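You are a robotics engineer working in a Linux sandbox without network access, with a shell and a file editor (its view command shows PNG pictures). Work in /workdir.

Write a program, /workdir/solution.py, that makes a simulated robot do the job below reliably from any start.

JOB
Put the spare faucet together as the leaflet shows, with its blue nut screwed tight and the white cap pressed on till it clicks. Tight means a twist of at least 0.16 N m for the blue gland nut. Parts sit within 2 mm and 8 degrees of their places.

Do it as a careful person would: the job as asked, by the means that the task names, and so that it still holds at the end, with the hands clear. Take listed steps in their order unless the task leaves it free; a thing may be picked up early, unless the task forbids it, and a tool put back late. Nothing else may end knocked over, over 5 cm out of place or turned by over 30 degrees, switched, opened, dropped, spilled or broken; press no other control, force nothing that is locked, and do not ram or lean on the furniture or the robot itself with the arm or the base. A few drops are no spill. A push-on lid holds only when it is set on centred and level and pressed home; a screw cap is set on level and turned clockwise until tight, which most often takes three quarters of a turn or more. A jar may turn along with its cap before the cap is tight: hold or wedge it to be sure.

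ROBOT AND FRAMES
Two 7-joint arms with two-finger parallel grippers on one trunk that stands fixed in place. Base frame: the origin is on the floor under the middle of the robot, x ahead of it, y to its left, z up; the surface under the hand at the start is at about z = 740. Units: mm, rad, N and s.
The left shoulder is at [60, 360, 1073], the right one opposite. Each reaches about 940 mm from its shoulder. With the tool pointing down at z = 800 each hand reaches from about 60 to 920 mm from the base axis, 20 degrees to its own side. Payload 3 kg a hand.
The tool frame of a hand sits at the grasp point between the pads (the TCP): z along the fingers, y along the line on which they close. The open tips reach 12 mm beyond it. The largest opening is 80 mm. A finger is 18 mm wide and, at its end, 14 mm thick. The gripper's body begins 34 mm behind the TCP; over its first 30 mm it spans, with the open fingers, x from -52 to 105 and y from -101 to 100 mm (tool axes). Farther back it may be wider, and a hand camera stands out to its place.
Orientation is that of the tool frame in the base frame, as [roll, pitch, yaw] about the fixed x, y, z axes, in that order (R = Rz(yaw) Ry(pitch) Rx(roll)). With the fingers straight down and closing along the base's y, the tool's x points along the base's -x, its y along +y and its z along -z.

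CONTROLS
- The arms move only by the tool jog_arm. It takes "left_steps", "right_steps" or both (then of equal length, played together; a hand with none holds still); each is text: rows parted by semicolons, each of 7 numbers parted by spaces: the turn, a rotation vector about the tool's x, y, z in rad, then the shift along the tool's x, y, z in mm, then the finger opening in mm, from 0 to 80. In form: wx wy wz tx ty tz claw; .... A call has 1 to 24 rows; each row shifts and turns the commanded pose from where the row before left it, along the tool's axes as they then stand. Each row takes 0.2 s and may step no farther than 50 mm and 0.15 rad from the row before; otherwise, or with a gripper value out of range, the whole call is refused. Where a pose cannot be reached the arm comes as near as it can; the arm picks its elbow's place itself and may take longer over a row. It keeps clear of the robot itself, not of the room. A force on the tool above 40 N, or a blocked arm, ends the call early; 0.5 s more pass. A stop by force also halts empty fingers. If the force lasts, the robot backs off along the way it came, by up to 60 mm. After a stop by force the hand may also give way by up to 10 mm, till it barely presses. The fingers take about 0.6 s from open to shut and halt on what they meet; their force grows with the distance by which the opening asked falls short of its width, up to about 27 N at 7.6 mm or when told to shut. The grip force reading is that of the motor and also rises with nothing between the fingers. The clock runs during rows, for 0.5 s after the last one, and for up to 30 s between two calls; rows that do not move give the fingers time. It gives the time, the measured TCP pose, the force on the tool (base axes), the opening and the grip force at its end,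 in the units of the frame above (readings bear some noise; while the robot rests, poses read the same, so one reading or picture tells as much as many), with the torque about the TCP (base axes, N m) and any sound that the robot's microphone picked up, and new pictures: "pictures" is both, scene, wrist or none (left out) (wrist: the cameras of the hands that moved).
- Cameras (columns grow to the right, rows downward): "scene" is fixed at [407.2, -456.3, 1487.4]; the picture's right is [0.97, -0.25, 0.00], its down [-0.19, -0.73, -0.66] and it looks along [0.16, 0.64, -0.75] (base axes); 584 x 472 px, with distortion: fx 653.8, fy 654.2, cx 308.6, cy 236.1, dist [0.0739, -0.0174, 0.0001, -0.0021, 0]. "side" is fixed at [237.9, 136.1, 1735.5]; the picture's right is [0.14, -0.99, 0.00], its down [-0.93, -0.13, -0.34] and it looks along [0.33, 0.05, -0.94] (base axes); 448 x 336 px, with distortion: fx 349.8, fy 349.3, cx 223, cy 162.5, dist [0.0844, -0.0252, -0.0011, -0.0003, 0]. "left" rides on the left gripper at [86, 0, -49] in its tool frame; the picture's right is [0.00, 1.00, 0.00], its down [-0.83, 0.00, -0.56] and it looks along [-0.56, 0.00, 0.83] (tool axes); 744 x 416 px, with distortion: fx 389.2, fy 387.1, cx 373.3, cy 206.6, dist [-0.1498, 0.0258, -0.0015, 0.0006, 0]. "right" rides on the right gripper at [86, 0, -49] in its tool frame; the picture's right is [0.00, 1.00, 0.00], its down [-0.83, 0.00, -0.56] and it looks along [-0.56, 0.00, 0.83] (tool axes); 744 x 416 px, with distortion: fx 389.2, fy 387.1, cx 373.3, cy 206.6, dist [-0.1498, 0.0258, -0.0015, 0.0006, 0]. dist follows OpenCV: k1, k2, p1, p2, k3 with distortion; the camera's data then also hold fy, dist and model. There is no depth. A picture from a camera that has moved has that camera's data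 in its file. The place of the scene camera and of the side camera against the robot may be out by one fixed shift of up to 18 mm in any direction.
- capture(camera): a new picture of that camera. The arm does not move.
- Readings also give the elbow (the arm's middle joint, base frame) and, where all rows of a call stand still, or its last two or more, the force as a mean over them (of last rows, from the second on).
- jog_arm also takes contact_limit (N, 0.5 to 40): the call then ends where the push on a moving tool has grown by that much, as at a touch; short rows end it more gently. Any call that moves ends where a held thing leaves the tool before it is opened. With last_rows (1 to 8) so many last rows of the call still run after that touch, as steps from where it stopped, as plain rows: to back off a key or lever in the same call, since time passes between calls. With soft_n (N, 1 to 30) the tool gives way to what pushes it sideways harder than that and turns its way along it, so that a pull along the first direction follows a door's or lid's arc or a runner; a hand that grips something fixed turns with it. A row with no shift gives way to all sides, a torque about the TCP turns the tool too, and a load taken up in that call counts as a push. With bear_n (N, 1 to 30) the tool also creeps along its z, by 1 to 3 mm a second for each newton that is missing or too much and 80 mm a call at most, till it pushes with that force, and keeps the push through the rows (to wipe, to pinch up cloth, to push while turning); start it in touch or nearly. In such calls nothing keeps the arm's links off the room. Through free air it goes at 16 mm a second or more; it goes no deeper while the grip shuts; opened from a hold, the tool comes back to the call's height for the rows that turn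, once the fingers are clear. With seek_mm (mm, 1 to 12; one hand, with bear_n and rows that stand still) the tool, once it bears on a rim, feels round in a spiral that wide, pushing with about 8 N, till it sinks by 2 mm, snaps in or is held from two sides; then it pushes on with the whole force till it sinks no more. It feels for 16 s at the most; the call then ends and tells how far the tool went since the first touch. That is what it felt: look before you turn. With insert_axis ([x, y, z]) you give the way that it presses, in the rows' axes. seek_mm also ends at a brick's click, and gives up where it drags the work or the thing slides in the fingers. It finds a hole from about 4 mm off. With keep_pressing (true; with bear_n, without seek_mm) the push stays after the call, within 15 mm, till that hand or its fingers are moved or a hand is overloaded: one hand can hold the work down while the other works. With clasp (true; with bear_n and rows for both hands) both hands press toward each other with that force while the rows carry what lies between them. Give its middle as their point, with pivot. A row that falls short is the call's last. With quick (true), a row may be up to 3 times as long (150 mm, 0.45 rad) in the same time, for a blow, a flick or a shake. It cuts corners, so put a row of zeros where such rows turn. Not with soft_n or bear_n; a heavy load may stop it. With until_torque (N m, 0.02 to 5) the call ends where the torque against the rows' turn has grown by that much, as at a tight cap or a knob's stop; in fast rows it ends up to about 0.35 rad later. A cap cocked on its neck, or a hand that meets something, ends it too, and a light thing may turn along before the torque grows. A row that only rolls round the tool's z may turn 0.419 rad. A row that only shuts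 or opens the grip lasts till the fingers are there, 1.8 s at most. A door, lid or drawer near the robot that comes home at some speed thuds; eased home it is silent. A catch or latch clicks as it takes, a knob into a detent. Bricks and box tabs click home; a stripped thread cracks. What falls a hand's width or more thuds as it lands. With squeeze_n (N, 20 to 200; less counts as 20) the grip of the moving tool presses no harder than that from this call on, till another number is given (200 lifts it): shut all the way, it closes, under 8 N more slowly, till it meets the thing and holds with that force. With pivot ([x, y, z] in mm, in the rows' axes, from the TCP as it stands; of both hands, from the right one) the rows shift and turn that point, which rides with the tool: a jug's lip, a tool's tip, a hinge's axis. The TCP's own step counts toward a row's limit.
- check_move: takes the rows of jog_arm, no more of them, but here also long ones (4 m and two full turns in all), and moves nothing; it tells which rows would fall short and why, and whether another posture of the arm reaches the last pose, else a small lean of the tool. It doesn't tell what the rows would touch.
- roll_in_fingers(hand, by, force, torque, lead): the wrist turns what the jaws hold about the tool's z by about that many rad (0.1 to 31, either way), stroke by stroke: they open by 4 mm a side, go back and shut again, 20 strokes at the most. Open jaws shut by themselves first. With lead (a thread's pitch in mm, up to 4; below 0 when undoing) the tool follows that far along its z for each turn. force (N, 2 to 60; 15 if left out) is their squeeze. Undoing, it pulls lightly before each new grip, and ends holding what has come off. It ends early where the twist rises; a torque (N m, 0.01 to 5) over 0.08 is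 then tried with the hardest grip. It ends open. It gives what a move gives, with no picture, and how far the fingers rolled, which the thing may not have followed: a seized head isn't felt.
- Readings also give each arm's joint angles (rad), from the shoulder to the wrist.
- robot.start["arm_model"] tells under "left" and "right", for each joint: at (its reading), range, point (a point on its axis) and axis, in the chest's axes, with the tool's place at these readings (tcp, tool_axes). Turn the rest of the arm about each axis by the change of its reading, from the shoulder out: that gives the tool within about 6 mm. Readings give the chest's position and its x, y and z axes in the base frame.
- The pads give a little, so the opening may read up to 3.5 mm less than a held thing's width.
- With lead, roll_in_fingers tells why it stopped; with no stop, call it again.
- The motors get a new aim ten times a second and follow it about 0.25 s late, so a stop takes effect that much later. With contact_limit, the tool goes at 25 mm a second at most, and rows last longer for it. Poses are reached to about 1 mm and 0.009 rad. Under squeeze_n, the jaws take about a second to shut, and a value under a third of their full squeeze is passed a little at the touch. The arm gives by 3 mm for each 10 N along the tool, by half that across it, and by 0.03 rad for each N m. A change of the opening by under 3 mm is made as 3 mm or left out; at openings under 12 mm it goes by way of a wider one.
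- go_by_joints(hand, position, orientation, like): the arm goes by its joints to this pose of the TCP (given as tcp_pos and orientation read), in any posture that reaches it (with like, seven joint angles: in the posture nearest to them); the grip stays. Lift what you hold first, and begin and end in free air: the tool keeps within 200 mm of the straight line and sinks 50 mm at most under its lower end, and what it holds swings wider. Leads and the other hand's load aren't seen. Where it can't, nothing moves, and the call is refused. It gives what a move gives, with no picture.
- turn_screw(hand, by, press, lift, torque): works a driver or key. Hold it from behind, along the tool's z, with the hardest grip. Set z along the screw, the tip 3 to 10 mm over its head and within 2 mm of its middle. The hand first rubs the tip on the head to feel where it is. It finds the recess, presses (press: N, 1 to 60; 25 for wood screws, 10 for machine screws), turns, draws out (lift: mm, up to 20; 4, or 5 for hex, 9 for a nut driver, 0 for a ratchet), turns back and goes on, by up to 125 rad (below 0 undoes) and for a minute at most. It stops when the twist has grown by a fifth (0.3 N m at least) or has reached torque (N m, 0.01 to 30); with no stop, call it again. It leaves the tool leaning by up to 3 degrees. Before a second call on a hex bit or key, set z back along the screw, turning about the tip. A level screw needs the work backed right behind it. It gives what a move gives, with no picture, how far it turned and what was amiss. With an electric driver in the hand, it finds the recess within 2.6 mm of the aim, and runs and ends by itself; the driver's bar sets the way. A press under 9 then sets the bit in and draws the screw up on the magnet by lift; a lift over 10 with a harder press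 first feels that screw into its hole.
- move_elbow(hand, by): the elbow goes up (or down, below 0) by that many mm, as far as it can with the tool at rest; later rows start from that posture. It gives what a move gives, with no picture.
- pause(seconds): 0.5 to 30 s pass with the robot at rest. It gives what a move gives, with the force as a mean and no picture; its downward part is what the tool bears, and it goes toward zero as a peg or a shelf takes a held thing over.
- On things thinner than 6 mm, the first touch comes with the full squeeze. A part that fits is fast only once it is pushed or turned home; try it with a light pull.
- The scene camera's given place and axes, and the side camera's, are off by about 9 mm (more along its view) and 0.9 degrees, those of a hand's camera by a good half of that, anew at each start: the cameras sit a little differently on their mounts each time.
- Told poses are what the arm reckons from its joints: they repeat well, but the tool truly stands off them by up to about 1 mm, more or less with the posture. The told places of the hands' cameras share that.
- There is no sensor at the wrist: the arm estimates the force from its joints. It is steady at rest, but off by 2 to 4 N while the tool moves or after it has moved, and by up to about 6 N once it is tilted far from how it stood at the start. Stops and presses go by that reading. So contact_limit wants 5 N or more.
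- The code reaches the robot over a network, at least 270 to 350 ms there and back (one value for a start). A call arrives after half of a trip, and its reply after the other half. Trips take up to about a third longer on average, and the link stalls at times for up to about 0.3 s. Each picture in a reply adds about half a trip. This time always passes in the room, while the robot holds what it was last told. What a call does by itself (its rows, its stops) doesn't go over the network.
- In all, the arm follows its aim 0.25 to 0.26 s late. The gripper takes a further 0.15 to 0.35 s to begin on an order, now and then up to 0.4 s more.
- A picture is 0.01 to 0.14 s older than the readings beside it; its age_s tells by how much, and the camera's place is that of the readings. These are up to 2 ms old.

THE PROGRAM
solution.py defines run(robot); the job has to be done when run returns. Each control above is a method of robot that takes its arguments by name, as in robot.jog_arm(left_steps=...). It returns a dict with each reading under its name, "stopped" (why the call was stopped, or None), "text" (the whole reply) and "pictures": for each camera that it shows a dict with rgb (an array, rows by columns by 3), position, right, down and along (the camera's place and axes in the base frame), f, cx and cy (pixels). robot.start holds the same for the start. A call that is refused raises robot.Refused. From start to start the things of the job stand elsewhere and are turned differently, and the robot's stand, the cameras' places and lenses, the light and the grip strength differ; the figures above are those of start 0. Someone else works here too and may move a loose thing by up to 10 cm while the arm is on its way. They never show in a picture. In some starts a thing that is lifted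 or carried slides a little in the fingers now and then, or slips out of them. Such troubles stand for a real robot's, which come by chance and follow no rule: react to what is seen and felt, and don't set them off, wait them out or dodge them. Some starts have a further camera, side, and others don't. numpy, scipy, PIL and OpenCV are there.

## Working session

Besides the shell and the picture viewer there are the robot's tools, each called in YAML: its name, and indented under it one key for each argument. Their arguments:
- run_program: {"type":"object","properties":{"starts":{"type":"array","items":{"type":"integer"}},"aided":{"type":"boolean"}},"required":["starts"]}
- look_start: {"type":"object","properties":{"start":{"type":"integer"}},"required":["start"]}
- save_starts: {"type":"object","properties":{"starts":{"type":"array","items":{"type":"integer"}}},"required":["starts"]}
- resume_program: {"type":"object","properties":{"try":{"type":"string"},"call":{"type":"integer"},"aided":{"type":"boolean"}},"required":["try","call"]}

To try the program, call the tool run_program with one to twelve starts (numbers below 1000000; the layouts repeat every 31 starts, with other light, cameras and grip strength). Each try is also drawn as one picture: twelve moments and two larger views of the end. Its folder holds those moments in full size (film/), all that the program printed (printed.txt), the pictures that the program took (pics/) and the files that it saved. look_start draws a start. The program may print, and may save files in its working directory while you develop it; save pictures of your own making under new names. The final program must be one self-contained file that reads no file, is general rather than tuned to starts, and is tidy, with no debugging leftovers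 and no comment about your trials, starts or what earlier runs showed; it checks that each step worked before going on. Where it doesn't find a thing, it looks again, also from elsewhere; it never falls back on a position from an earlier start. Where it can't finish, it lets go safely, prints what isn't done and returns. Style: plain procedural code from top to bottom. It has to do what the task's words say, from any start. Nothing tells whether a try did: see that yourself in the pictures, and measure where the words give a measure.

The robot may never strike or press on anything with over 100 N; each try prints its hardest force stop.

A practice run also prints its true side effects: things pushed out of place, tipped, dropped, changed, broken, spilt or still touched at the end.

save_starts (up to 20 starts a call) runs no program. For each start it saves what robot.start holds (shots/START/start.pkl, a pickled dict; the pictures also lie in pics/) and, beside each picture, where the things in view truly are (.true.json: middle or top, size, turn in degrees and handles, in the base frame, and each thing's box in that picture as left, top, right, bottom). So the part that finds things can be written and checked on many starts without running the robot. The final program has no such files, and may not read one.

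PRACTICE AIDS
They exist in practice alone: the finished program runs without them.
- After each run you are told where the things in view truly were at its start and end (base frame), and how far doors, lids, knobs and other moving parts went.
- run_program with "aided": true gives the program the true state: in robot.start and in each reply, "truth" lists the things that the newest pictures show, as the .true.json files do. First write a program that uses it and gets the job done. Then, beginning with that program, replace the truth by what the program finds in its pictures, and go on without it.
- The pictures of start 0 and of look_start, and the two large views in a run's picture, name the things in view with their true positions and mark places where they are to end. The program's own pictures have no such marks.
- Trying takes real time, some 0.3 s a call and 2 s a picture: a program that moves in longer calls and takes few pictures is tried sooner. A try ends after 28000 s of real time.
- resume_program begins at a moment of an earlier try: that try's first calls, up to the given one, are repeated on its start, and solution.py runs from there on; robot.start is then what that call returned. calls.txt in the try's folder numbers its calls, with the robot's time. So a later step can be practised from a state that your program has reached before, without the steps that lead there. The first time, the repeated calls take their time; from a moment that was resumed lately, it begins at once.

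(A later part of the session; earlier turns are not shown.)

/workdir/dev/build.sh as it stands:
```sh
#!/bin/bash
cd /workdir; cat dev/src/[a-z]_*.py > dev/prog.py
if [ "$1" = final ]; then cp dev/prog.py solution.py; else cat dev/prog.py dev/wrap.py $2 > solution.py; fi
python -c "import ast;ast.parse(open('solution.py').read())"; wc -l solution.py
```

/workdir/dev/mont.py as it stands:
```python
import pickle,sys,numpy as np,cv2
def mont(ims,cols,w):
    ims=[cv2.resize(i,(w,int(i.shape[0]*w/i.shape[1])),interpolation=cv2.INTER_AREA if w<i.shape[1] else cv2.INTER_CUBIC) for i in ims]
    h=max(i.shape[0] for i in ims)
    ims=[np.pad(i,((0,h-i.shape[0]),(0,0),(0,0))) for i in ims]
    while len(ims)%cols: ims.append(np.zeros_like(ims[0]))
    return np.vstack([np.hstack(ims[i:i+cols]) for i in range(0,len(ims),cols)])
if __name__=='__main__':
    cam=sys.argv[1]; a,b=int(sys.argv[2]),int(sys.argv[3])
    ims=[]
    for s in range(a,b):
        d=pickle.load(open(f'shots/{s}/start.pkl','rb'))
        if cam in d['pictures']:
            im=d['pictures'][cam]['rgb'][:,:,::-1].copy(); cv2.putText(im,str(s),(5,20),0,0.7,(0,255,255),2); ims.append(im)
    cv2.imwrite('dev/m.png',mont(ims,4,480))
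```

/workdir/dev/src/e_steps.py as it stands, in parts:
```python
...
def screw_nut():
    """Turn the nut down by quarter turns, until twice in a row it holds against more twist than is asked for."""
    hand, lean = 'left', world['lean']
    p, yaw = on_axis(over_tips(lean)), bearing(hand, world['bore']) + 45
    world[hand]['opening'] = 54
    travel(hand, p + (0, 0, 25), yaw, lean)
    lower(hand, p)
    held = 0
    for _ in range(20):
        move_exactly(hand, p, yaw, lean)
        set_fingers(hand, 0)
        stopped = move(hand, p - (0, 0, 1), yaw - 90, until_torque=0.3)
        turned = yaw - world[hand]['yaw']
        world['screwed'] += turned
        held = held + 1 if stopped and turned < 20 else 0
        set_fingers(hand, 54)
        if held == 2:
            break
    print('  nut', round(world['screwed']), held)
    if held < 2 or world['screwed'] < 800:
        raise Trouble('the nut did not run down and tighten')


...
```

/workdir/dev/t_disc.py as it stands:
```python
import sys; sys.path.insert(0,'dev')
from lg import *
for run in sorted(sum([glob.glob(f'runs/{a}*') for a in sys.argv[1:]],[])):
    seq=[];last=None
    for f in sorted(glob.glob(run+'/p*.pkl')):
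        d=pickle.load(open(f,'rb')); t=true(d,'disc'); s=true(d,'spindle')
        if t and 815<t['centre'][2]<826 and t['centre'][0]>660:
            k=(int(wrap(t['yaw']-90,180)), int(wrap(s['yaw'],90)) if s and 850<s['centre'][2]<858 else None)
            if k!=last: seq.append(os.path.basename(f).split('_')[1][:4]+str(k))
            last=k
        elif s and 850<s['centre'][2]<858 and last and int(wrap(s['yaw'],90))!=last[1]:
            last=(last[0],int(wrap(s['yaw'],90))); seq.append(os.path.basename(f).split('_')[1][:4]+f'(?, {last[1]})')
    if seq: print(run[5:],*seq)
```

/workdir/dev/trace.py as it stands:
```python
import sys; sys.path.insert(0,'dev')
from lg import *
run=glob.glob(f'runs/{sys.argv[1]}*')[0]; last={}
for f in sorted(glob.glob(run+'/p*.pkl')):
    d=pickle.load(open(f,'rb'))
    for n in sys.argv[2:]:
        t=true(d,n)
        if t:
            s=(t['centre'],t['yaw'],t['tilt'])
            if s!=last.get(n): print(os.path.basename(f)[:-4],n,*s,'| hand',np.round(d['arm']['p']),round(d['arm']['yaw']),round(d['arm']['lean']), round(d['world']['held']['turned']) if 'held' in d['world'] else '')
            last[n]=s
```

run_program:
  starts: [294,295,296,298,299,300]
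  aided: true

```text
start 294: the program ran to its end; ended at 835 s after 517 calls; force stops 0; side effects: none; picture: runs/047_start294/film.png
truly, at the start (base frame, mm): steel strainer cup middle [631.0, 176.0, 746.0], turned -123.0 degrees; black seat ring middle [545.0, -39.0, 745.0], turned 66.0 degrees; white valve disc middle [799.0, 262.0, 745.0], turned 80.0 degrees; brass spindle middle [779.0, -237.0, 766.0], turned -22.0 degrees; red packing ring middle [559.0, 173.0, 745.0], turned -21.0 degrees; blue faucet lever middle [615.0, 9.0, 746.0], turned 95.0 degrees; blue gland nut middle [793.0, -137.0, 748.0], turned -37.0 degrees; white lever cap middle [617.0, 350.0, 746.0], turned -78.0 degrees
truly, at the end (base frame, mm): steel strainer cup middle [720.0, 70.0, 800.0], turned -118.0 degrees; black seat ring middle [720.0, 70.0, 811.0], turned 105.0 degrees; white valve disc middle [720.0, 70.0, 822.0], turned 90.0 degrees; brass spindle middle [720.0, 70.0, 854.0], turned -1.0 degrees; red packing ring middle [720.0, 70.0, 841.0], turned 0.0 degrees; blue faucet lever middle [692.0, 70.0, 867.0], turned 179.0 degrees; blue gland nut middle [720.0, 70.0, 844.0], turned 7.0 degrees; white lever cap middle [720.0, 70.0, 880.0], turned -78.0 degrees; fan wheel middle [620.0, -460.0, 761.0], turned -90.0 degrees
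  calibrated left 7 0.39 [-3.9 -1.9  3.3]
prepared [720.3  70.3] -180.0 lean 0 missing []
   look False 0.06 [628.  181.7 740.    0. ]
  plan strainer l -10 0  r8 703 227 0 
  out [-18.   0.   0.]
  seen strainer 0.88 -0.78
  disc -0.2
  plan spindle r 10 0 relay 0 w11  778 -236 0 
  calibrated right 7 0.34 [ -4.4  -0.1 -12.8]
  plan nut r 20 0 relay 0 w43.7  793 -135 0 
  nut 1081 2
   ~heard snap 816.7
END 4 elbow (362, 526.2) q7 1.51 cpu 22 pics 77 todo []

start 295: the program ran to its end; ended at 862 s after 547 calls; force stops 0; side effects: none; picture: runs/047_start295/film.png
truly, at the start (base frame, mm): steel strainer cup middle [733.0, 217.0, 746.0], turned 119.0 degrees; black seat ring middle [596.0, -94.0, 745.0], turned -20.0 degrees; white valve disc middle [612.0, 277.0, 745.0], turned 46.0 degrees; brass spindle middle [680.0, -275.0, 766.0], turned -71.0 degrees; red packing ring middle [845.0, 168.0, 745.0], turned -36.0 degrees; blue faucet lever middle [732.0, -53.0, 746.0], turned -72.0 degrees; blue gland nut middle [548.0, 42.0, 748.0], turned 11.0 degrees; white lever cap middle [655.0, 214.0, 746.0], turned -123.0 degrees
truly, at the end (base frame, mm): steel strainer cup middle [720.0, 70.0, 800.0], turned 122.0 degrees; black seat ring middle [720.0, 71.0, 811.0], turned 20.0 degrees; white valve disc middle [720.0, 70.0, 822.0], turned 89.0 degrees; brass spindle middle [720.0, 70.0, 854.0], turned -1.0 degrees; red packing ring middle [720.0, 70.0, 841.0], turned -43.0 degrees; blue faucet lever middle [692.0, 70.0, 867.0], turned 179.0 degrees; blue gland nut middle [720.0, 70.0, 844.0], turned 44.0 degrees; white lever cap middle [720.0, 70.0, 880.0], turned -113.0 degrees; fan wheel middle [620.0, -460.0, 761.0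], turned -90.0 degrees
  calibrated left 7 0.41 [-4.8  0.8 -2.9]
prepared [719.3  70.3] 179.5 lean 0 missing []
  disc -1.0
  plan spindle r 10 0 relay 0 w11  678 -273 0 
  calibrated right 7 0.36 [ 2.9 -1.6 -1.6]
  plan packing ring l 10 9 relay 9 w26.5  844 168 0 
  nut 1078 2
  plan lever r 96 0 relay 0 w22  726 -25 284 
  plan lever r 100 0 relay 0 w22  723 -26 288 
   ~heard snap 846.8
END 8 elbow (379, 182.8) q7 1.511 cpu 20 pics 71 todo []

start 296: the program ran to its end; ended at 925 s after 610 calls; force stops 0; side effects: none; picture: runs/047_start296/film.png
truly, at the start (base frame, mm): steel strainer cup middle [563.0, 451.0, 746.0], turned -152.0 degrees; black seat ring middle [711.0, 342.0, 745.0], turned -18.0 degrees; white valve disc middle [859.0, 430.0, 745.0], turned -138.0 degrees; brass spindle middle [613.0, -3.0, 766.0], turned 11.0 degrees; red packing ring middle [823.0, 359.0, 745.0], turned 4.0 degrees; blue faucet lever middle [729.0, -120.0, 746.0], turned 32.0 degrees; blue gland nut middle [547.0, 116.0, 748.0], turned 75.0 degrees; white lever cap middle [606.0, 108.0, 746.0], turned 41.0 degrees
truly, at the end (base frame, mm): steel strainer cup middle [720.0, 170.0, 800.0], turned -158.0 degrees; black seat ring middle [720.0, 170.0, 811.0], turned -8.0 degrees; white valve disc middle [720.0, 170.0, 822.0], turned -89.0 degrees; brass spindle middle [720.0, 170.0, 854.0], turned 0.0 degrees; red packing ring middle [720.0, 170.0, 841.0], turned 4.0 degrees; blue faucet lever middle [692.0, 170.0, 867.0], turned 179.0 degrees; blue gland nut middle [720.0, 170.0, 844.0], turned 107.0 degrees; white lever cap middle [720.0, 170.0, 880.0], turned -9.0 degrees; fan wheel middle [620.0, -360.0, 761.0], turned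 -90.0 degrees
  calibrated left 7 0.43 [ 3.7  5.3 -5.6]
prepared [719.5 170.1] -180.0 lean 0 missing []
   ~stop 136.6 stopped in row 2 (left hand): the held thing left the tool; the commanded pose is now the measured one [500.8, 453.6, 841.6] 0.0
strainer: stopped in row 2 (left hand): the held thing left the tool; the commanded pose is now the measured one
  plan disc l 10 9 relay 9 w26.5  858 431 0 
  disc -4.9
  disc 1.2
  nut 1083 2
  plan lever r 33 0 relay 0 w22  705 -136 33 
  calibrated right 7 0.39 [ 3.6 -1.  -2.5]
   ~heard thud 783.1
   ~stop 783.1 stopped in row 24 (right hand): the held thing left the tool; the commanded pose is now the measured one [600.1, 370.4, 1019.6] 53.8
lever: stopped in row 24 (right hand): the held thing left the tool; the commanded pose is now the measured one
   ~heard snap 910.4
END 10 elbow (397, 216.2) q7 1.395 cpu 25 pics 85 todo []

start 298: the program ran to its end; ended at 697 s after 422 calls; force stops 0; side effects: none; picture: runs/047_start298/film.png
truly, at the start (base frame, mm): steel strainer cup middle [588.0, 467.0, 746.0], turned -34.0 degrees; black seat ring middle [466.0, 60.0, 745.0], turned 153.0 degrees; white valve disc middle [549.0, 368.0, 745.0], turned 15.0 degrees; brass spindle middle [449.0, -83.0, 766.0], turned 47.0 degrees; red packing ring middle [561.0, 283.0, 745.0], turned 115.0 degrees; blue faucet lever middle [644.0, 20.0, 746.0], turned 26.0 degrees; blue gland nut middle [541.0, 93.0, 748.0], turned 47.0 degrees; white lever cap middle [739.0, 451.0, 746.0], turned 106.0 degrees
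truly, at the end (base frame, mm): steel strainer cup middle [670.0, 170.0, 800.0], turned -39.0 degrees; black seat ring middle [670.0, 170.0, 811.0], turned -146.0 degrees; white valve disc middle [670.0, 170.0, 822.0], turned -91.0 degrees; brass spindle middle [670.0, 170.0, 854.0], turned 90.0 degrees; red packing ring middle [671.0, 170.0, 841.0], turned 145.0 degrees; blue faucet lever middle [642.0, 170.0, 867.0], turned -179.0 degrees; blue gland nut middle [670.0, 170.0, 844.0], turned 50.0 degrees; white lever cap middle [670.0, 170.0, 880.0], turned 96.0 degrees; faucet leaflet middle [920.0, 265.0, 873.0], turned -88.0 degrees; fan wheel middle [570.0, -360.0, 761.0], turned -90.0 degrees; blue blower case middle [687.0, -595.0, 770.0], turned -90.0 degrees; cream double gear middle [550.0, -800.0, 750.0], turned -90.0 degrees
  calibrated left 7 0.43 [-5.2 -2.9  1.8]
prepared [670.1 170. ] -180.0 lean 0 missing []
  disc -6.1
  disc -0.6
  nut 1084 2
   ~slid lever put_on 48 [0.2 0.3 2. ] tilt 5 yaw 0
   ~heard snap 683.6
END 4 elbow (395, 106.4) q7 1.981 cpu 16 pics 56 todo []

start 299: the program ran to its end; ended at 839 s after 512 calls; force stops 0; side effects: none; picture: runs/047_start299/film.png
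truly, at the start (base frame, mm): steel strainer cup middle [531.0, 262.0, 746.0], turned 80.0 degrees; black seat ring middle [568.0, 22.0, 745.0], turned 43.0 degrees; white valve disc middle [608.0, 308.0, 745.0], turned -159.0 degrees; brass spindle middle [654.0, 246.0, 766.0], turned 83.0 degrees; red packing ring middle [758.0, 361.0, 745.0], turned 70.0 degrees; blue faucet lever middle [471.0, -67.0, 746.0], turned -19.0 degrees; blue gland nut middle [542.0, 178.0, 748.0], turned -139.0 degrees; white lever cap middle [465.0, 157.0, 746.0], turned 153.0 degrees
truly, at the end (base frame, mm): steel strainer cup middle [670.0, 120.0, 800.0], turned 109.0 degrees; black seat ring middle [670.0, 120.0, 811.0], turned 112.0 degrees; white valve disc middle [670.0, 120.0, 822.0], turned -91.0 degrees; brass spindle middle [670.0, 120.0, 854.0], turned 91.0 degrees; red packing ring middle [670.0, 120.0, 841.0], turned 71.0 degrees; blue faucet lever middle [642.0, 120.0, 867.0], turned -179.0 degrees; blue gland nut middle [670.0, 120.0, 844.0], turned -126.0 degrees; white lever cap middle [670.0, 120.0, 880.0], turned -177.0 degrees; fan wheel middle [570.0, -410.0, 761.0], turned -90.0 degrees; faucet leaflet middle [908.0, 196.0, 873.0], turned -95.0 degrees
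  calibrated left 7 0.37 [ 3.1  2.8 -2.6]
prepared [669.6 120.5] -180.0 lean 0 missing []
   look False 0.07 [535.3 265.2 740.    0. ]
  plan strainer l -30 16 relay 16 w26.5 r8 595 189 0 
  seen strainer 0.84 -1.0
  disc -0.5
  spindle high -1.6
  nut 1167 0
nut: the nut did not run down and tighten
  nut 1177 2
   ~heard snap 824.6
END 5 elbow (368, 274.9) q7 2.569 cpu 21 pics 66 todo []

start 300: the program ran to its end; ended at 666 s after 427 calls; force stops 0; side effects: none; picture: runs/047_start300/film.png
truly, at the start (base frame, mm): steel strainer cup middle [602.0, 150.0, 746.0], turned 0.0 degrees; black seat ring middle [534.0, 157.0, 745.0], turned -85.0 degrees; white valve disc middle [481.0, -107.0, 745.0], turned -76.0 degrees; brass spindle middle [570.0, -198.0, 766.0], turned -70.0 degrees; red packing ring middle [710.0, -40.0, 745.0], turned 175.0 degrees; blue faucet lever middle [669.0, -138.0, 746.0], turned 120.0 degrees; blue gland nut middle [448.0, 66.0, 748.0], turned -174.0 degrees; white lever cap middle [598.0, -143.0, 746.0], turned 80.0 degrees; fan wheel middle [570.0, -460.0, 761.0], turned -90.0 degrees; faucet leaflet middle [886.0, 67.0, 873.0], turned -94.0 degrees
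truly, at the end (base frame, mm): steel strainer cup middle [670.0, 71.0, 800.0], turned 64.0 degrees; black seat ring middle [670.0, 70.0, 811.0], turned -59.0 degrees; white valve disc middle [670.0, 70.0, 822.0], turned -89.0 degrees; brass spindle middle [670.0, 70.0, 854.0], turned 1.0 degrees; red packing ring middle [670.0, 70.0, 841.0], turned -145.0 degrees; blue faucet lever middle [642.0, 70.0, 867.0], turned -179.0 degrees; blue gland nut middle [670.0, 70.0, 844.0], turned -125.0 degrees; white lever cap middle [670.0, 70.0, 880.0], turned 120.0 degrees; fan wheel middle [570.0, -460.0, 761.0], turned -90.0 degrees
  calibrated left 7 0.4 [-0.1 -1.6  1.9]
prepared [669.5  69.8] -180.0 lean 0 missing []
  seen strainer 0.88 -0.93
  disc 0.9
  nut 1079 2
  plan lever l -62 9 relay 9 w22  681 -165 118 
   ~heard snap 650.6
END 2 elbow (360, 665.8) q7 1.522 cpu 19 pics 59 todo []
```

```bash
cd /workdir; grep "move<screw_nut" runs/047_start299/log.txt | cut -c1-250; python dev/trace.py 047_start296 lever | cut -c1-150; python dev/t_disc.py 047
```

```text
335 492.1 move<screw_nut<persist l [669.6, 120.4, 857.2] y-66.5 l-0.2 F[0.1, -0.5, 2.8] Tz0.05 o44.2 e[ 304  311 1285] {'until_torque': 0.3}  
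339 504.6 move<screw_nut<persist l [669.8, 119.8, 857.0] y-66.7 l-0.2 F[1.8, -1.6, 1.1] Tz-0.08 o44.2 e[ 304  310 1285] {'until_torque': 0.3}  
343 516.6 move<screw_nut<persist l [670.0, 119.8, 857.1] y-66.6 l-0.0 F[1.4, -3.2, 2.5] Tz0.01 o44.2 e[ 303  310 1285] {'until_torque': 0.3}  
347 528.8 move<screw_nut<persist l [669.7, 120.2, 856.6] y-66.5 l-0.4 F[-0.3, 0.1, 2.4] Tz-0.05 o44.2 e[ 303  308 1285] {'until_torque': 0.3}  
351 543.5 move<screw_nut<persist l [669.8, 119.9, 856.7] y-66.4 l0.0 F[3.1, -3.7, 0.8] Tz-0.1 o44.2 e[ 303  308 1285] {'until_torque': 0.3}  
355 555.5 move<screw_nut<persist l [669.7, 120.3, 856.7] y-66.2 l-0.1 F[0.6, 0.1, 3.0] Tz-0.05 o44.0 e[ 303  308 1285] {'until_torque': 0.3}  
359 567.5 move<screw_nut<persist l [669.6, 120.4, 856.5] y-66.4 l-0.2 F[-0.9, -0.1, 3.0] Tz0.03 o44.0 e[ 303  308 1285] {'until_torque': 0.3}  
363 580.4 move<screw_nut<persist l [669.7, 120.3, 856.5] y-66.1 l-0.0 F[0.5, 0.7, 3.6] Tz0.08 o44.0 e[ 304  311 1284] {'until_torque': 0.3}  
367 592.6 move<screw_nut<persist l [669.6, 120.1, 856.4] y-66.3 l-0.1 F[-0.7, 0.2, 3.1] Tz-0.07 o44.0 e[ 304  311 1284] {'until_torque': 0.3}  
374 607.8 move<screw_nut<persist l [669.7, 120.3, 856.6] y-66.0 l-0.3 F[-1.0, -1.4, 3.1] Tz0.1 o44.0 e[ 304  309 1284] {'until_torque': 0.3}  
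378 620.0 move<screw_nut<persist l [669.8, 120.1, 856.3] y-66.1 l-0.2 F[-0.6, -0.3, 2.9] Tz0.09 o44.0 e[ 304  309 1285] {'until_torque': 0.3}  
382 633.1 move<screw_nut<persist l [669.7, 120.0, 856.6] y-48.4 l-0.3 F[-0.1, 0.3, 1.7] Tz-0.08 o44.0 e[ 300  300 1286] {'until_torque': 0.3}  stopped in row 11 (left hand): the torque grew by the amount asked; the commanded pose is now the measured 
386 642.6 move<screw_nut<persist l [670.1, 120.4, 857.8] y11.1 l0.2 F[0.7, -0.8, 0.1] Tz-0.19 o43.2 e[ 290  275 1289] {'until_torque': 0.3}  stopped in row 3 (left hand): the torque grew by the amount asked; the commanded pose is now the measured one
392 652.1 move<screw_nut<persist l [669.8, 120.3, 857.0] y2.9 l-0.1 F[-1.8, -0.8, -0.1] Tz-0.13 o43.2 e[ 292  279 1289] {'until_torque': 0.3}  stopped in row 4 (left hand): the torque grew by the amount asked; the commanded pose is now the measured o
396 658.9 move<screw_nut<persist l [669.9, 120.3, 857.8] y21.3 l0.2 F[-0.9, -0.7, -0.2] Tz-0.22 o44.5 e[ 288  271 1289] {'until_torque': 0.3}  stopped in row 2 (left hand): the torque grew by the amount asked; the commanded pose is now the measured o
402 668.4 move<screw_nut<persist l [669.8, 120.2, 857.7] y2.9 l-0.3 F[-0.8, -0.1, 0.5] Tz-0.12 o43.2 e[ 292  279 1288] {'until_torque': 0.3}  stopped in row 5 (left hand): the torque grew by the amount asked; the commanded pose is now the measured on
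407 676.5 move<screw_nut<persist l [670.2, 120.4, 858.3] y18.6 l0.2 F[-1.8, -1.5, 0.0] Tz-0.08 o44.2 e[ 288  272 1289] {'until_torque': 0.3}  stopped in row 3 (left hand): the torque grew by the amount asked; the commanded pose is now the measured on
414 687.1 move<screw_nut<persist l [669.5, 120.1, 858.0] y2.3 l0.3 F[1.3, -0.7, 0.8] Tz-0.02 o43.2 e[ 290  278 1290] {'until_torque': 0.3}  stopped in row 5 (left hand): the torque grew by the amount asked; the commanded pose is now the measured one
418 693.9 move<screw_nut<persist l [670.2, 120.2, 857.8] y22.5 l-0.0 F[1.0, -0.2, -0.3] Tz-0.19 o44.5 e[ 288  270 1289] {'until_torque': 0.3}  stopped in row 2 (left hand): the torque grew by the amount asked; the commanded pose is now the measured o
422 701.0 move<screw_nut<persist l [669.0, 120.2, 857.6] y2.2 l0.1 F[-0.9, -2.1, 0.5] Tz0.0 o43.5 e[ 291  279 1289] {'until_torque': 0.3}  stopped in row 5 (left hand): the torque grew by the amount asked; the commanded pose is now the measured one
438 722.5 move<screw_nut<persist l [669.5, 120.0, 858.2] y20.0 l0.2 F[-0.4, -0.3, 0.2] Tz-0.21 o44.2 e[ 288  273 1290] {'until_torque': 0.3}  stopped in row 2 (left hand): the torque grew by the amount asked; the commanded pose is now the measured on
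442 728.8 move<screw_nut<persist l [669.7, 120.2, 857.2] y16.3 l0.2 F[0.7, 0.0, 0.1] Tz-0.23 o44.0 e[ 289  274 1289] {'until_torque': 0.3}  stopped in row 3 (left hand): the torque grew by the amount asked; the commanded pose is now the measured one
p001_strainer_survey lever [729.0, -120.0, 746.0] 32.0 0 | hand [ 627.   58. 1031.] -19 -4 
p067_lever_take lever [729.0, -120.0, 746.0] 31.0 0 | hand [ 704. -134.  755.] 31 0 0
p068_lever_survey lever [532.0, 13.0, 746.0] 168.0 0 | hand [ 624.   55. 1023.] -19 -4 
p076_lever_take lever [532.0, 14.0, 746.0] 168.0 0 | hand [560.   8. 755.] -11 0 180
p077_lever_put_on lever [691.0, 171.0, 899.0] 179.0 0 | hand [720. 170. 908.] 0 0 180
p078_lever_look_at_faucet lever [692.0, 170.0, 866.0] 180.0 4 | hand [714. 166. 948.] 0 0 
p084_cap_look_at_faucet lever [692.0, 170.0, 867.0] 179.0 2 | hand [744. 166. 928.] 0 0 
047_start294 disc(0, None) spin(0, -1)
047_start295 disc(-1, None) spin(-1, -2) pack(-1, -1)
047_start296 disc(-5, None) disc(1, None) spin(1, 0) pack(2, 0) leve(1, 0)
047_start298 disc(-6, None) disc(-1, None) spin(-1, -6) pack(-1, 1) leve(-1, 0)
047_start299 disc(-1, None) spin(-1, 1)
047_start300 disc(1, None) spin(1, 1)
```

```bash
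cd /workdir; sed -i 's/held = held + 1 if stopped and turned < 20 else 0/held = held + 1 if stopped and turned < 35 else 0/' dev/src/e_steps.py; dev/build.sh
```

```text
1374 solution.py
```

run_program:
  starts: [286,301,302,305,309,303]
  aided: true

```text
start 286: the program ran to its end; ended at 1128 s after 700 calls; force stops 0; side effects: none; picture: runs/048_start286/film.png
truly, at the start (base frame, mm): steel strainer cup middle [829.0, 213.0, 746.0], turned 89.0 degrees; black seat ring middle [721.0, -204.0, 745.0], turned 164.0 degrees; white valve disc middle [749.0, -32.0, 745.0], turned 88.0 degrees; brass spindle middle [868.0, -150.0, 766.0], turned 29.0 degrees; red packing ring middle [844.0, 274.0, 745.0], turned 86.0 degrees; blue faucet lever middle [658.0, -96.0, 746.0], turned -109.0 degrees; blue gland nut middle [746.0, 184.0, 748.0], turned 87.0 degrees; white lever cap middle [593.0, 13.0, 746.0], turned 91.0 degrees; fan wheel middle [670.0, -460.0, 761.0], turned -90.0 degrees
truly, at the end (base frame, mm): steel strainer cup middle [770.0, 71.0, 800.0], turned 61.0 degrees; black seat ring middle [770.0, 71.0, 811.0], turned -138.0 degrees; white valve disc middle [770.0, 70.0, 822.0], turned 90.0 degrees; brass spindle middle [770.0, 70.0, 854.0], turned -89.0 degrees; red packing ring middle [770.0, 70.0, 841.0], turned 106.0 degrees; blue faucet lever middle [742.0, 70.0, 867.0], turned -179.0 degrees; blue gland nut middle [770.0, 70.0, 844.0], turned 137.0 degrees; white lever cap middle [770.0, 70.0, 880.0], turned 121.0 degrees; fan wheel middle [670.0, -460.0, 761.0], turned -90.0 degrees
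  calibrated left 7 0.42 [ 3.5 -2.2 -1. ]
prepared [769.4  70.3] -180.0 lean 0 missing []
  plan seat ring r 10 0 relay 0 w26.5  719 -205 0 
  calibrated right 7 0.25 [-3.2 -0.1  7.1]
  plan disc r 60 0 relay 0 w26.5  748 -31 0 
  disc -2.2
  plan spindle r 20 16 relay 16 w11  869 -141 0 
   ~stop 423.2 stopped in row 5 (right hand): the held thing left the tool; the commanded pose is now the measured one [599.4, 369.9, 1020.5] 43.3
spindle: stopped in row 5 (right hand): the held thing left the tool; the commanded pose is now the measured one
  plan spindle l -124 -48 relay 32 w11  523 135 236 90
   ~stop 505.0 stopped in row 2 (left hand): the held thing left the tool; the commanded pose is now the measured one [524.4, 133.4, 840.1] 0.0
spindle: stopped in row 2 (left hand): the held thing left the tool; the commanded pose is now the measured one
   ~heard thud 582.9
   ~stop 582.9 stopped in row 9 (left hand): the held thing left the tool; the commanded pose is now the measured one [500.5, 81.0, 925.7] 0.0
spindle: stopped in row 9 (left hand): the held thing left the tool; the commanded pose is now the measured one
  plan spindle l -56 -24 relay -24 w11 r8 546 0 304 90
  plan spindle l -108 -48 relay 32 w11  568 200 252 90
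  nut 1096 2
   ~slid lever put_on 92 [0.6 1.  1.2] tilt 4 yaw 1
   ~heard snap 1114.8
END 18 elbow (362, 241.3) q7 2.084 cpu 29 pics 100 todo []

start 301: the program ran to its end; ended at 688 s after 410 calls; force stops 0; side effects: none; picture: runs/048_start301/film.png
truly, at the start (base frame, mm): steel strainer cup middle [753.0, 380.0, 746.0], turned -44.0 degrees; black seat ring middle [697.0, 26.0, 745.0], turned -154.0 degrees; white valve disc middle [671.0, 274.0, 745.0], turned 20.0 degrees; brass spindle middle [787.0, 200.0, 766.0], turned -89.0 degrees; red packing ring middle [525.0, 258.0, 745.0], turned -101.0 degrees; blue faucet lever middle [734.0, -57.0, 746.0], turned -41.0 degrees; blue gland nut middle [594.0, 153.0, 748.0], turned -95.0 degrees; white lever cap middle [703.0, 375.0, 746.0], turned -91.0 degrees
truly, at the end (base frame, mm): steel strainer cup middle [720.0, 120.0, 800.0], turned -43.0 degrees; black seat ring middle [720.0, 120.0, 811.0], turned 136.0 degrees; white valve disc middle [720.0, 120.0, 822.0], turned 88.0 degrees; brass spindle middle [720.0, 120.0, 854.0], turned 1.0 degrees; red packing ring middle [720.0, 120.0, 841.0], turned -109.0 degrees; blue faucet lever middle [692.0, 120.0, 867.0], turned -179.0 degrees; blue gland nut middle [720.0, 120.0, 844.0], turned -25.0 degrees; white lever cap middle [720.0, 120.0, 880.0], turned -91.0 degrees; fan wheel middle [620.0, -410.0, 761.0], turned -90.0 degrees
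  calibrated left 7 0.43 [4.2 4.  4.8]
prepared [720.  120.4] -180.0 lean 0 missing []
  disc -0.6
   ~slid spindle take 31 [ 1.9 -0.3  0.5] tilt 0 yaw -141
  nut 1082 2
   ~heard snap 672.0
END 5 elbow (370, 105.1) q7 3.182 cpu 15 pics 56 todo []

start 302: the program ran to its end; ended at 795 s after 492 calls; force stops 0; side effects: none; picture: runs/048_start302/film.png
truly, at the start (base frame, mm): steel strainer cup middle [855.0, 359.0, 746.0], turned 125.0 degrees; black seat ring middle [737.0, 320.0, 745.0], turned 20.0 degrees; white valve disc middle [556.0, 288.0, 745.0], turned 62.0 degrees; brass spindle middle [535.0, -18.0, 766.0], turned 83.0 degrees; red packing ring middle [488.0, 352.0, 745.0], turned 74.0 degrees; blue faucet lever middle [632.0, -230.0, 746.0], turned 164.0 degrees; blue gland nut middle [484.0, 202.0, 748.0], turned 54.0 degrees; white lever cap middle [644.0, 227.0, 746.0], turned 74.0 degrees
truly, at the end (base frame, mm): steel strainer cup middle [670.0, 120.0, 800.0], turned 153.0 degrees; black seat ring middle [670.0, 120.0, 811.0], turned 20.0 degrees; white valve disc middle [670.0, 120.0, 822.0], turned 89.0 degrees; brass spindle middle [670.0, 120.0, 854.0], turned 89.0 degrees; red packing ring middle [670.0, 120.0, 841.0], turned 74.0 degrees; blue faucet lever middle [642.0, 120.0, 867.0], turned 179.0 degrees; blue gland nut middle [670.0, 120.0, 844.0], turned 78.0 degrees; white lever cap middle [670.0, 120.0, 880.0], turned 142.0 degrees; fan wheel middle [570.0, -410.0, 761.0], turned -90.0 degrees
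  calibrated left 7 0.4 [-4.1 -6.5  2.8]
prepared [669.6 120.2] -180.0 lean 0 missing []
  plan strainer l -40 9 relay 9 w26.5  854 360 0 
  disc 0.1
  nut 1078 2
  plan lever r -18 0 relay 0 w22  659 -238 162 
  calibrated right 7 0.68 [-0.4 -3.8  4.5]
   ~heard snap 781.5
END 8 elbow (388, 92.9) q7 1.482 cpu 20 pics 68 todo []

start 305: the program ran to its end; ended at 1007 s after 623 calls; force stops 0; side effects: none; picture: runs/048_start305/film.png
truly, at the start (base frame, mm): steel strainer cup middle [533.0, -8.0, 746.0], turned 132.0 degrees; black seat ring middle [583.0, -210.0, 745.0], turned 34.0 degrees; white valve disc middle [602.0, -120.0, 745.0], turned 139.0 degrees; brass spindle middle [368.0, -25.0, 766.0], turned -170.0 degrees; red packing ring middle [561.0, 93.0, 745.0], turned 32.0 degrees; blue faucet lever middle [682.0, -247.0, 746.0], turned -116.0 degrees; blue gland nut middle [573.0, 203.0, 748.0], turned -19.0 degrees; white lever cap middle [581.0, 345.0, 746.0], turned 28.0 degrees; faucet leaflet middle [896.0, 161.0, 873.0], turned -82.0 degrees; fan wheel middle [570.0, -460.0, 761.0], turned -90.0 degrees
truly, at the end (base frame, mm): steel strainer cup middle [670.0, 70.0, 800.0], turned 130.0 degrees; black seat ring middle [670.0, 70.0, 811.0], turned 87.0 degrees; white valve disc middle [670.0, 70.0, 822.0], turned -89.0 degrees; brass spindle middle [670.0, 70.0, 854.0], turned -90.0 degrees; red packing ring middle [670.0, 70.0, 841.0], turned 106.0 degrees; blue faucet lever middle [642.0, 70.0, 867.0], turned -180.0 degrees; blue gland nut middle [670.0, 70.0, 844.0], turned 3.0 degrees; white lever cap middle [670.0, 70.0, 880.0], turned 28.0 degrees; fan wheel middle [570.0, -460.0, 761.0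], turned -90.0 degrees; faucet leaflet middle [896.0, 161.0, 873.0], turned -82.0 degrees
  calibrated left 7 0.4 [  6.8  -0.1 -10.5]
prepared [669.6  70.6] -180.0 lean 0 missing []
  disc 1.6
  plan packing ring l -30 24 relay 24 w26.5  561 94 0 
  nut 1079 2
  plan lever r 78 0 relay 0 w22  689 -223 258 
   look False 0.0 [ 687.6 -282.6  740.   248.8]
   look False 0.0 [ 682.6 -291.1  740.   248.8]
   look False 0.0 [ 682.1 -291.1  740.   248.8]
   look False 0.0 [ 682.1 -291.1  740.   248.8]
  calibrated right 3 12.07 [  0.    0.5 -52.1]
lever: the looks of the right camera do not agree
  via 60
   look False 0.44 [ 687.1 -292.5  740.   249.4]
   look False 0.46 [ 687.3 -292.6  740.   248.7]
   look False 0.3 [ 687.4 -291.2  740.   248.4]
   look False 0.0 [ 682.6 -297.2  740.   250.6]
  calibrated right 7 0.62 [ 4.7 -0.7 -4.9]
   ~heard snap 995.7
END 4 elbow (368, 678.2) q7 3.428 cpu 27 pics 85 todo []

start 309: the program ran to its end; ended at 1131 s after 703 calls; force stops 0; side effects: none; picture: runs/048_start309/film.png
truly, at the start (base frame, mm): steel strainer cup middle [504.0, 231.0, 746.0], turned 46.0 degrees; black seat ring middle [739.0, 199.0, 745.0], turned 139.0 degrees; white valve disc middle [608.0, 238.0, 745.0], turned -118.0 degrees; brass spindle middle [609.0, 81.0, 766.0], turned -172.0 degrees; red packing ring middle [634.0, 311.0, 745.0], turned 70.0 degrees; blue faucet lever middle [808.0, -91.0, 746.0], turned -91.0 degrees; blue gland nut middle [628.0, 4.0, 748.0], turned 51.0 degrees; white lever cap middle [766.0, -142.0, 746.0], turned 36.0 degrees
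truly, at the end (base frame, mm): steel strainer cup middle [720.0, 70.0, 800.0], turned 67.0 degrees; black seat ring middle [720.0, 70.0, 811.0], turned -165.0 degrees; white valve disc middle [720.0, 70.0, 822.0], turned -92.0 degrees; brass spindle middle [720.0, 70.0, 854.0], turned -89.0 degrees; red packing ring middle [720.0, 69.0, 841.0], turned 70.0 degrees; blue faucet lever middle [692.0, 70.0, 867.0], turned -179.0 degrees; blue gland nut middle [720.0, 70.0, 844.0], turned 22.0 degrees; white lever cap middle [720.0, 70.0, 880.0], turned -19.0 degrees; fan wheel middle [620.0, -460.0, 761.0], turned -90.0 degrees
  calibrated left 7 0.44 [ 8.7  4.4 -3.9]
prepared [720.1  70.2] -180.0 lean 0 missing []
  out [-16.   9.   0.]
  seen strainer 0.88 -0.91
  disc -1.6
  plan spindle l -60 0  r6 607 85 0 
nut short 1.6
  nut 1083 2
  plan lever r -85 -42 relay -42 w14 r5 806 -72 275 
  calibrated right 7 0.76 [ 1.   7.4 -1.6]
  via 58
  plan lever r -92 -42 relay -42 w14 r11 808 -62 268 
  via 60
  plan cap r 20 0 relay 0 w17  767 -141 0 
   ~heard thud 784.6
   ~stop 784.6 stopped in row 12 (right hand): the held thing left the tool; the commanded pose is now the measured one [600.4, 369.9, 1020.0] 39.2
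cap: stopped in row 12 (right hand): the held thing left the tool; the commanded pose is now the measured one
  plan cap l 8 -34 relay -34 w17  468 14 8 90
  plan cap l -132 -48 relay 32 w17  470 19 -132 90
  plan cap l -40 -48 relay 32 w17  463 15 0 180
  plan cap l -128 -48 relay 32 w17  481 22 -128 90
   ~heard snap 1115.9
END 22 elbow (362, 755.4) q7 2.505 cpu 30 pics 93 todo []

start 303: the program ran to its end; ended at 1075 s after 630 calls; force stops 0; side effects: none; picture: runs/048_start303/film.png
truly, at the start (base frame, mm): steel strainer cup middle [719.0, 271.0, 746.0], turned -60.0 degrees; black seat ring middle [538.0, -7.0, 745.0], turned 55.0 degrees; white valve disc middle [765.0, -76.0, 745.0], turned 103.0 degrees; brass spindle middle [679.0, 80.0, 766.0], turned -90.0 degrees; red packing ring middle [648.0, 244.0, 745.0], turned 162.0 degrees; blue faucet lever middle [757.0, -154.0, 746.0], turned 0.0 degrees; blue gland nut middle [764.0, 161.0, 748.0], turned -126.0 degrees; white lever cap middle [658.0, 167.0, 746.0], turned -83.0 degrees; fan wheel middle [720.0, -460.0, 761.0], turned -90.0 degrees
truly, at the end (base frame, mm): steel strainer cup middle [820.0, 70.0, 800.0], turned -43.0 degrees; black seat ring middle [820.0, 70.0, 811.0], turned 102.0 degrees; white valve disc middle [820.0, 70.0, 822.0], turned 90.0 degrees; brass spindle middle [820.0, 70.0, 854.0], turned -91.0 degrees; red packing ring middle [820.0, 70.0, 841.0], turned 171.0 degrees; blue faucet lever middle [792.0, 70.0, 867.0], turned 179.0 degrees; blue gland nut middle [820.0, 70.0, 844.0], turned -72.0 degrees; white lever cap middle [820.0, 70.0, 880.0], turned -63.0 degrees
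  calibrated left 7 0.36 [-0.7 -0.1 10.7]
prepared [820.1  70.5] -180.0 lean 8 missing []
   ~slid strainer put_on 16 [1.1 0.4 4.7] tilt 1 yaw -55
  via 58
  seen strainer 0.88 -0.72
  via 58
  plan disc r 20 0 relay 0 w26.5  765 -77 0 
  calibrated right 7 0.2 [-4.  -2.   0.5]
  via 58
  disc -1.7
  via 57
  via 57
  via 36
   ~slid nut put_on 52 [1.9 0.4 5.7] tilt 3 yaw -125
nut short 6.5
  after seek 6.5
  after seek 6.6
  via 41
  via 39
  nut 1086 2
  plan lever r -5 0 relay 0 w22  731 -155 355 
   ~stop 823.5 stopped in row 6 (left hand): the held thing left the tool; the commanded pose is now the measured one [569.1, 99.1, 913.2] 0.0
lever: stopped in row 6 (left hand): the held thing left the tool; the commanded pose is now the measured one
  plan lever l -37 16 relay 16 w22  661 25 125 180
  plan lever l -166 32 relay -80 w22  569 98 -166 180
   ~heard snap 1048.5
  via 34
END 9 elbow (362, 286.4) q7 2.62 cpu 25 pics 87 todo []
```

```bash
cd /workdir; python dev/trace.py 048_start305 lever | cut -c1-150; ls runs/048_start305/ | grep lever | tr '\n' ' '; python dev/t_disc.py 048
```

```text
p001_strainer_survey lever [682.0, -247.0, 746.0] -116.0 0 | hand [ 627.   58. 1031.] -19 -4 
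p049_lever_calibrate lever [677.0, -319.0, 746.0] -112.0 0 | hand [ 674. -277.  820.] 6 0 
p073_lever_take lever [677.0, -319.0, 746.0] -111.0 0 | hand [ 687. -293.  755.] 68 0 180
p074_lever_approach lever [402.0, -20.0, 746.0] -179.0 0 | hand [430. -20. 810.] 0 0 
p077_lever_put_on lever [641.0, 71.0, 899.0] 180.0 0 | hand [670.  71. 908.] 0 0 -180
p078_lever_look_at_faucet lever [642.0, 71.0, 866.0] -180.0 4 | hand [672.  64. 947.] 0 0 
p084_cap_look_at_faucet lever [642.0, 70.0, 867.0] -180.0 2 | hand [702.  64. 927.] 0 0 
p047_lever_calibrate.pkl p048_lever_calibrate.pkl p049_lever_calibrate.pkl p050_lever_calibrate.pkl p051_lever_calibrate.pkl p052_lever_calibrate.pkl p053_lever_calibrate.pkl p054_lever_survey.pkl p055_lever_survey.pkl p056_lever_survey.pkl p057_lever_survey.pkl p058_lever_inspect.pkl p059_lever_inspect.pkl p060_lever_inspect.pkl p061_lever_inspect.pkl p062_lever_inspect.pkl p063_lever_inspect.pkl p064_lever_calibrate.pkl p065_lever_calibrate.pkl p066_lever_calibrate.pkl p067_lever_calibrate.pkl p068_lever_calibrate.pkl p069_lever_calibrate.pkl p070_lever_calibrate.pkl p071_lever_approach.pkl p072_lever_approach.pkl p073_lever_take.pkl p074_lever_approach.pkl p075_lever_approach.pkl p076_lever_take.pkl p077_lever_put_on.pkl p078_lever_look_at_faucet.pkl p079_lever_look_at_faucet.pkl 048_start286 disc(0, None) spin(0, 1) pack(0, 0) leve(0, 1)
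048_start301 disc(-1, None) spin(-1, -6) pack(-2, 1)
048_start302 disc(-1, None) spin(-1, 1) pack(-1, 0) pack(-1, -1)
048_start303 disc(-1, None) spin(-1, -5) pack(0, -1)
048_start305 disc(1, None) spin(1, 0)
048_start309 disc(-2, None) spin(-2, 1)
```

```bash
cd /workdir; cat runs/043_start258/printed.txt runs/043_start259/printed.txt | cut -c1-200; python dev/lg.py 043_start259 2 1 2 3 4
```

```text
strainer: | [-29, 77, 6] t180 ok(19) | [-138, -73, 6] t0 FAIL p38 the strainer is nowhere to be seen
seat ring: | [-139, -2, 5] t0 ok(8) | [0, -1, 68] t75 FAIL p65 the seat ring is nowhere to be seen
disc: | [-115, 113, 5] t0 ok(9) | [11, -665, 14] t90 FAIL p99 the disc is nowhere to be seen
spindle: | [-54, 199, 9] t104 ok(16) | [21, -119, 9] t103 ok(16) | [-135, -223, 9] t104 ok(16)
packing ring: | [36, 55, 10] t180 FAIL p173 no hand can get at it
nut: | [129, 177, 8] t180 FAIL p201 the arm fell short of its aim
lever: FAIL p210 the arm fell short of its aim
cap: FAIL p210 the arm fell short of its aim
strainer: | [77, 180, 6] t180 FAIL p17 the strainer is nowhere to be seen
seat ring: | [-108, -119, 13] t90 ok(12) | [-38, -73, 5] t0 ok(8) | [107, -18, 17] t60 FAIL p58 the seat ring is nowhere to be seen
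disc: | [-225, 101, 5] t0 ok(8) | [-53, -29, 14] t90 FAIL p85 no hand can get at it
spindle: | [-49, -299, 9] t104 ok(16) | [85, -98, 26] t0 FAIL p128 stopped in row 2 (left hand): the held thing left the tool; the commanded pose is now the measured one
packing ring: | [-70, 60, 5] t0 ok(11) | [-37, 126, 5] t180 ok(8) | [-51, 126, 5] t180 ok(8)
nut: | [-656, -224, -672] t90 FAIL p220 the nut is nowhere to be seen
lever: | [67, -71, 8] t174 FAIL p240 no hand can get at it
cap: | [-174, 131, 6] t0 ok(9) | [-223, -303, 9] t90 FAIL p280 no hand can get at it
```

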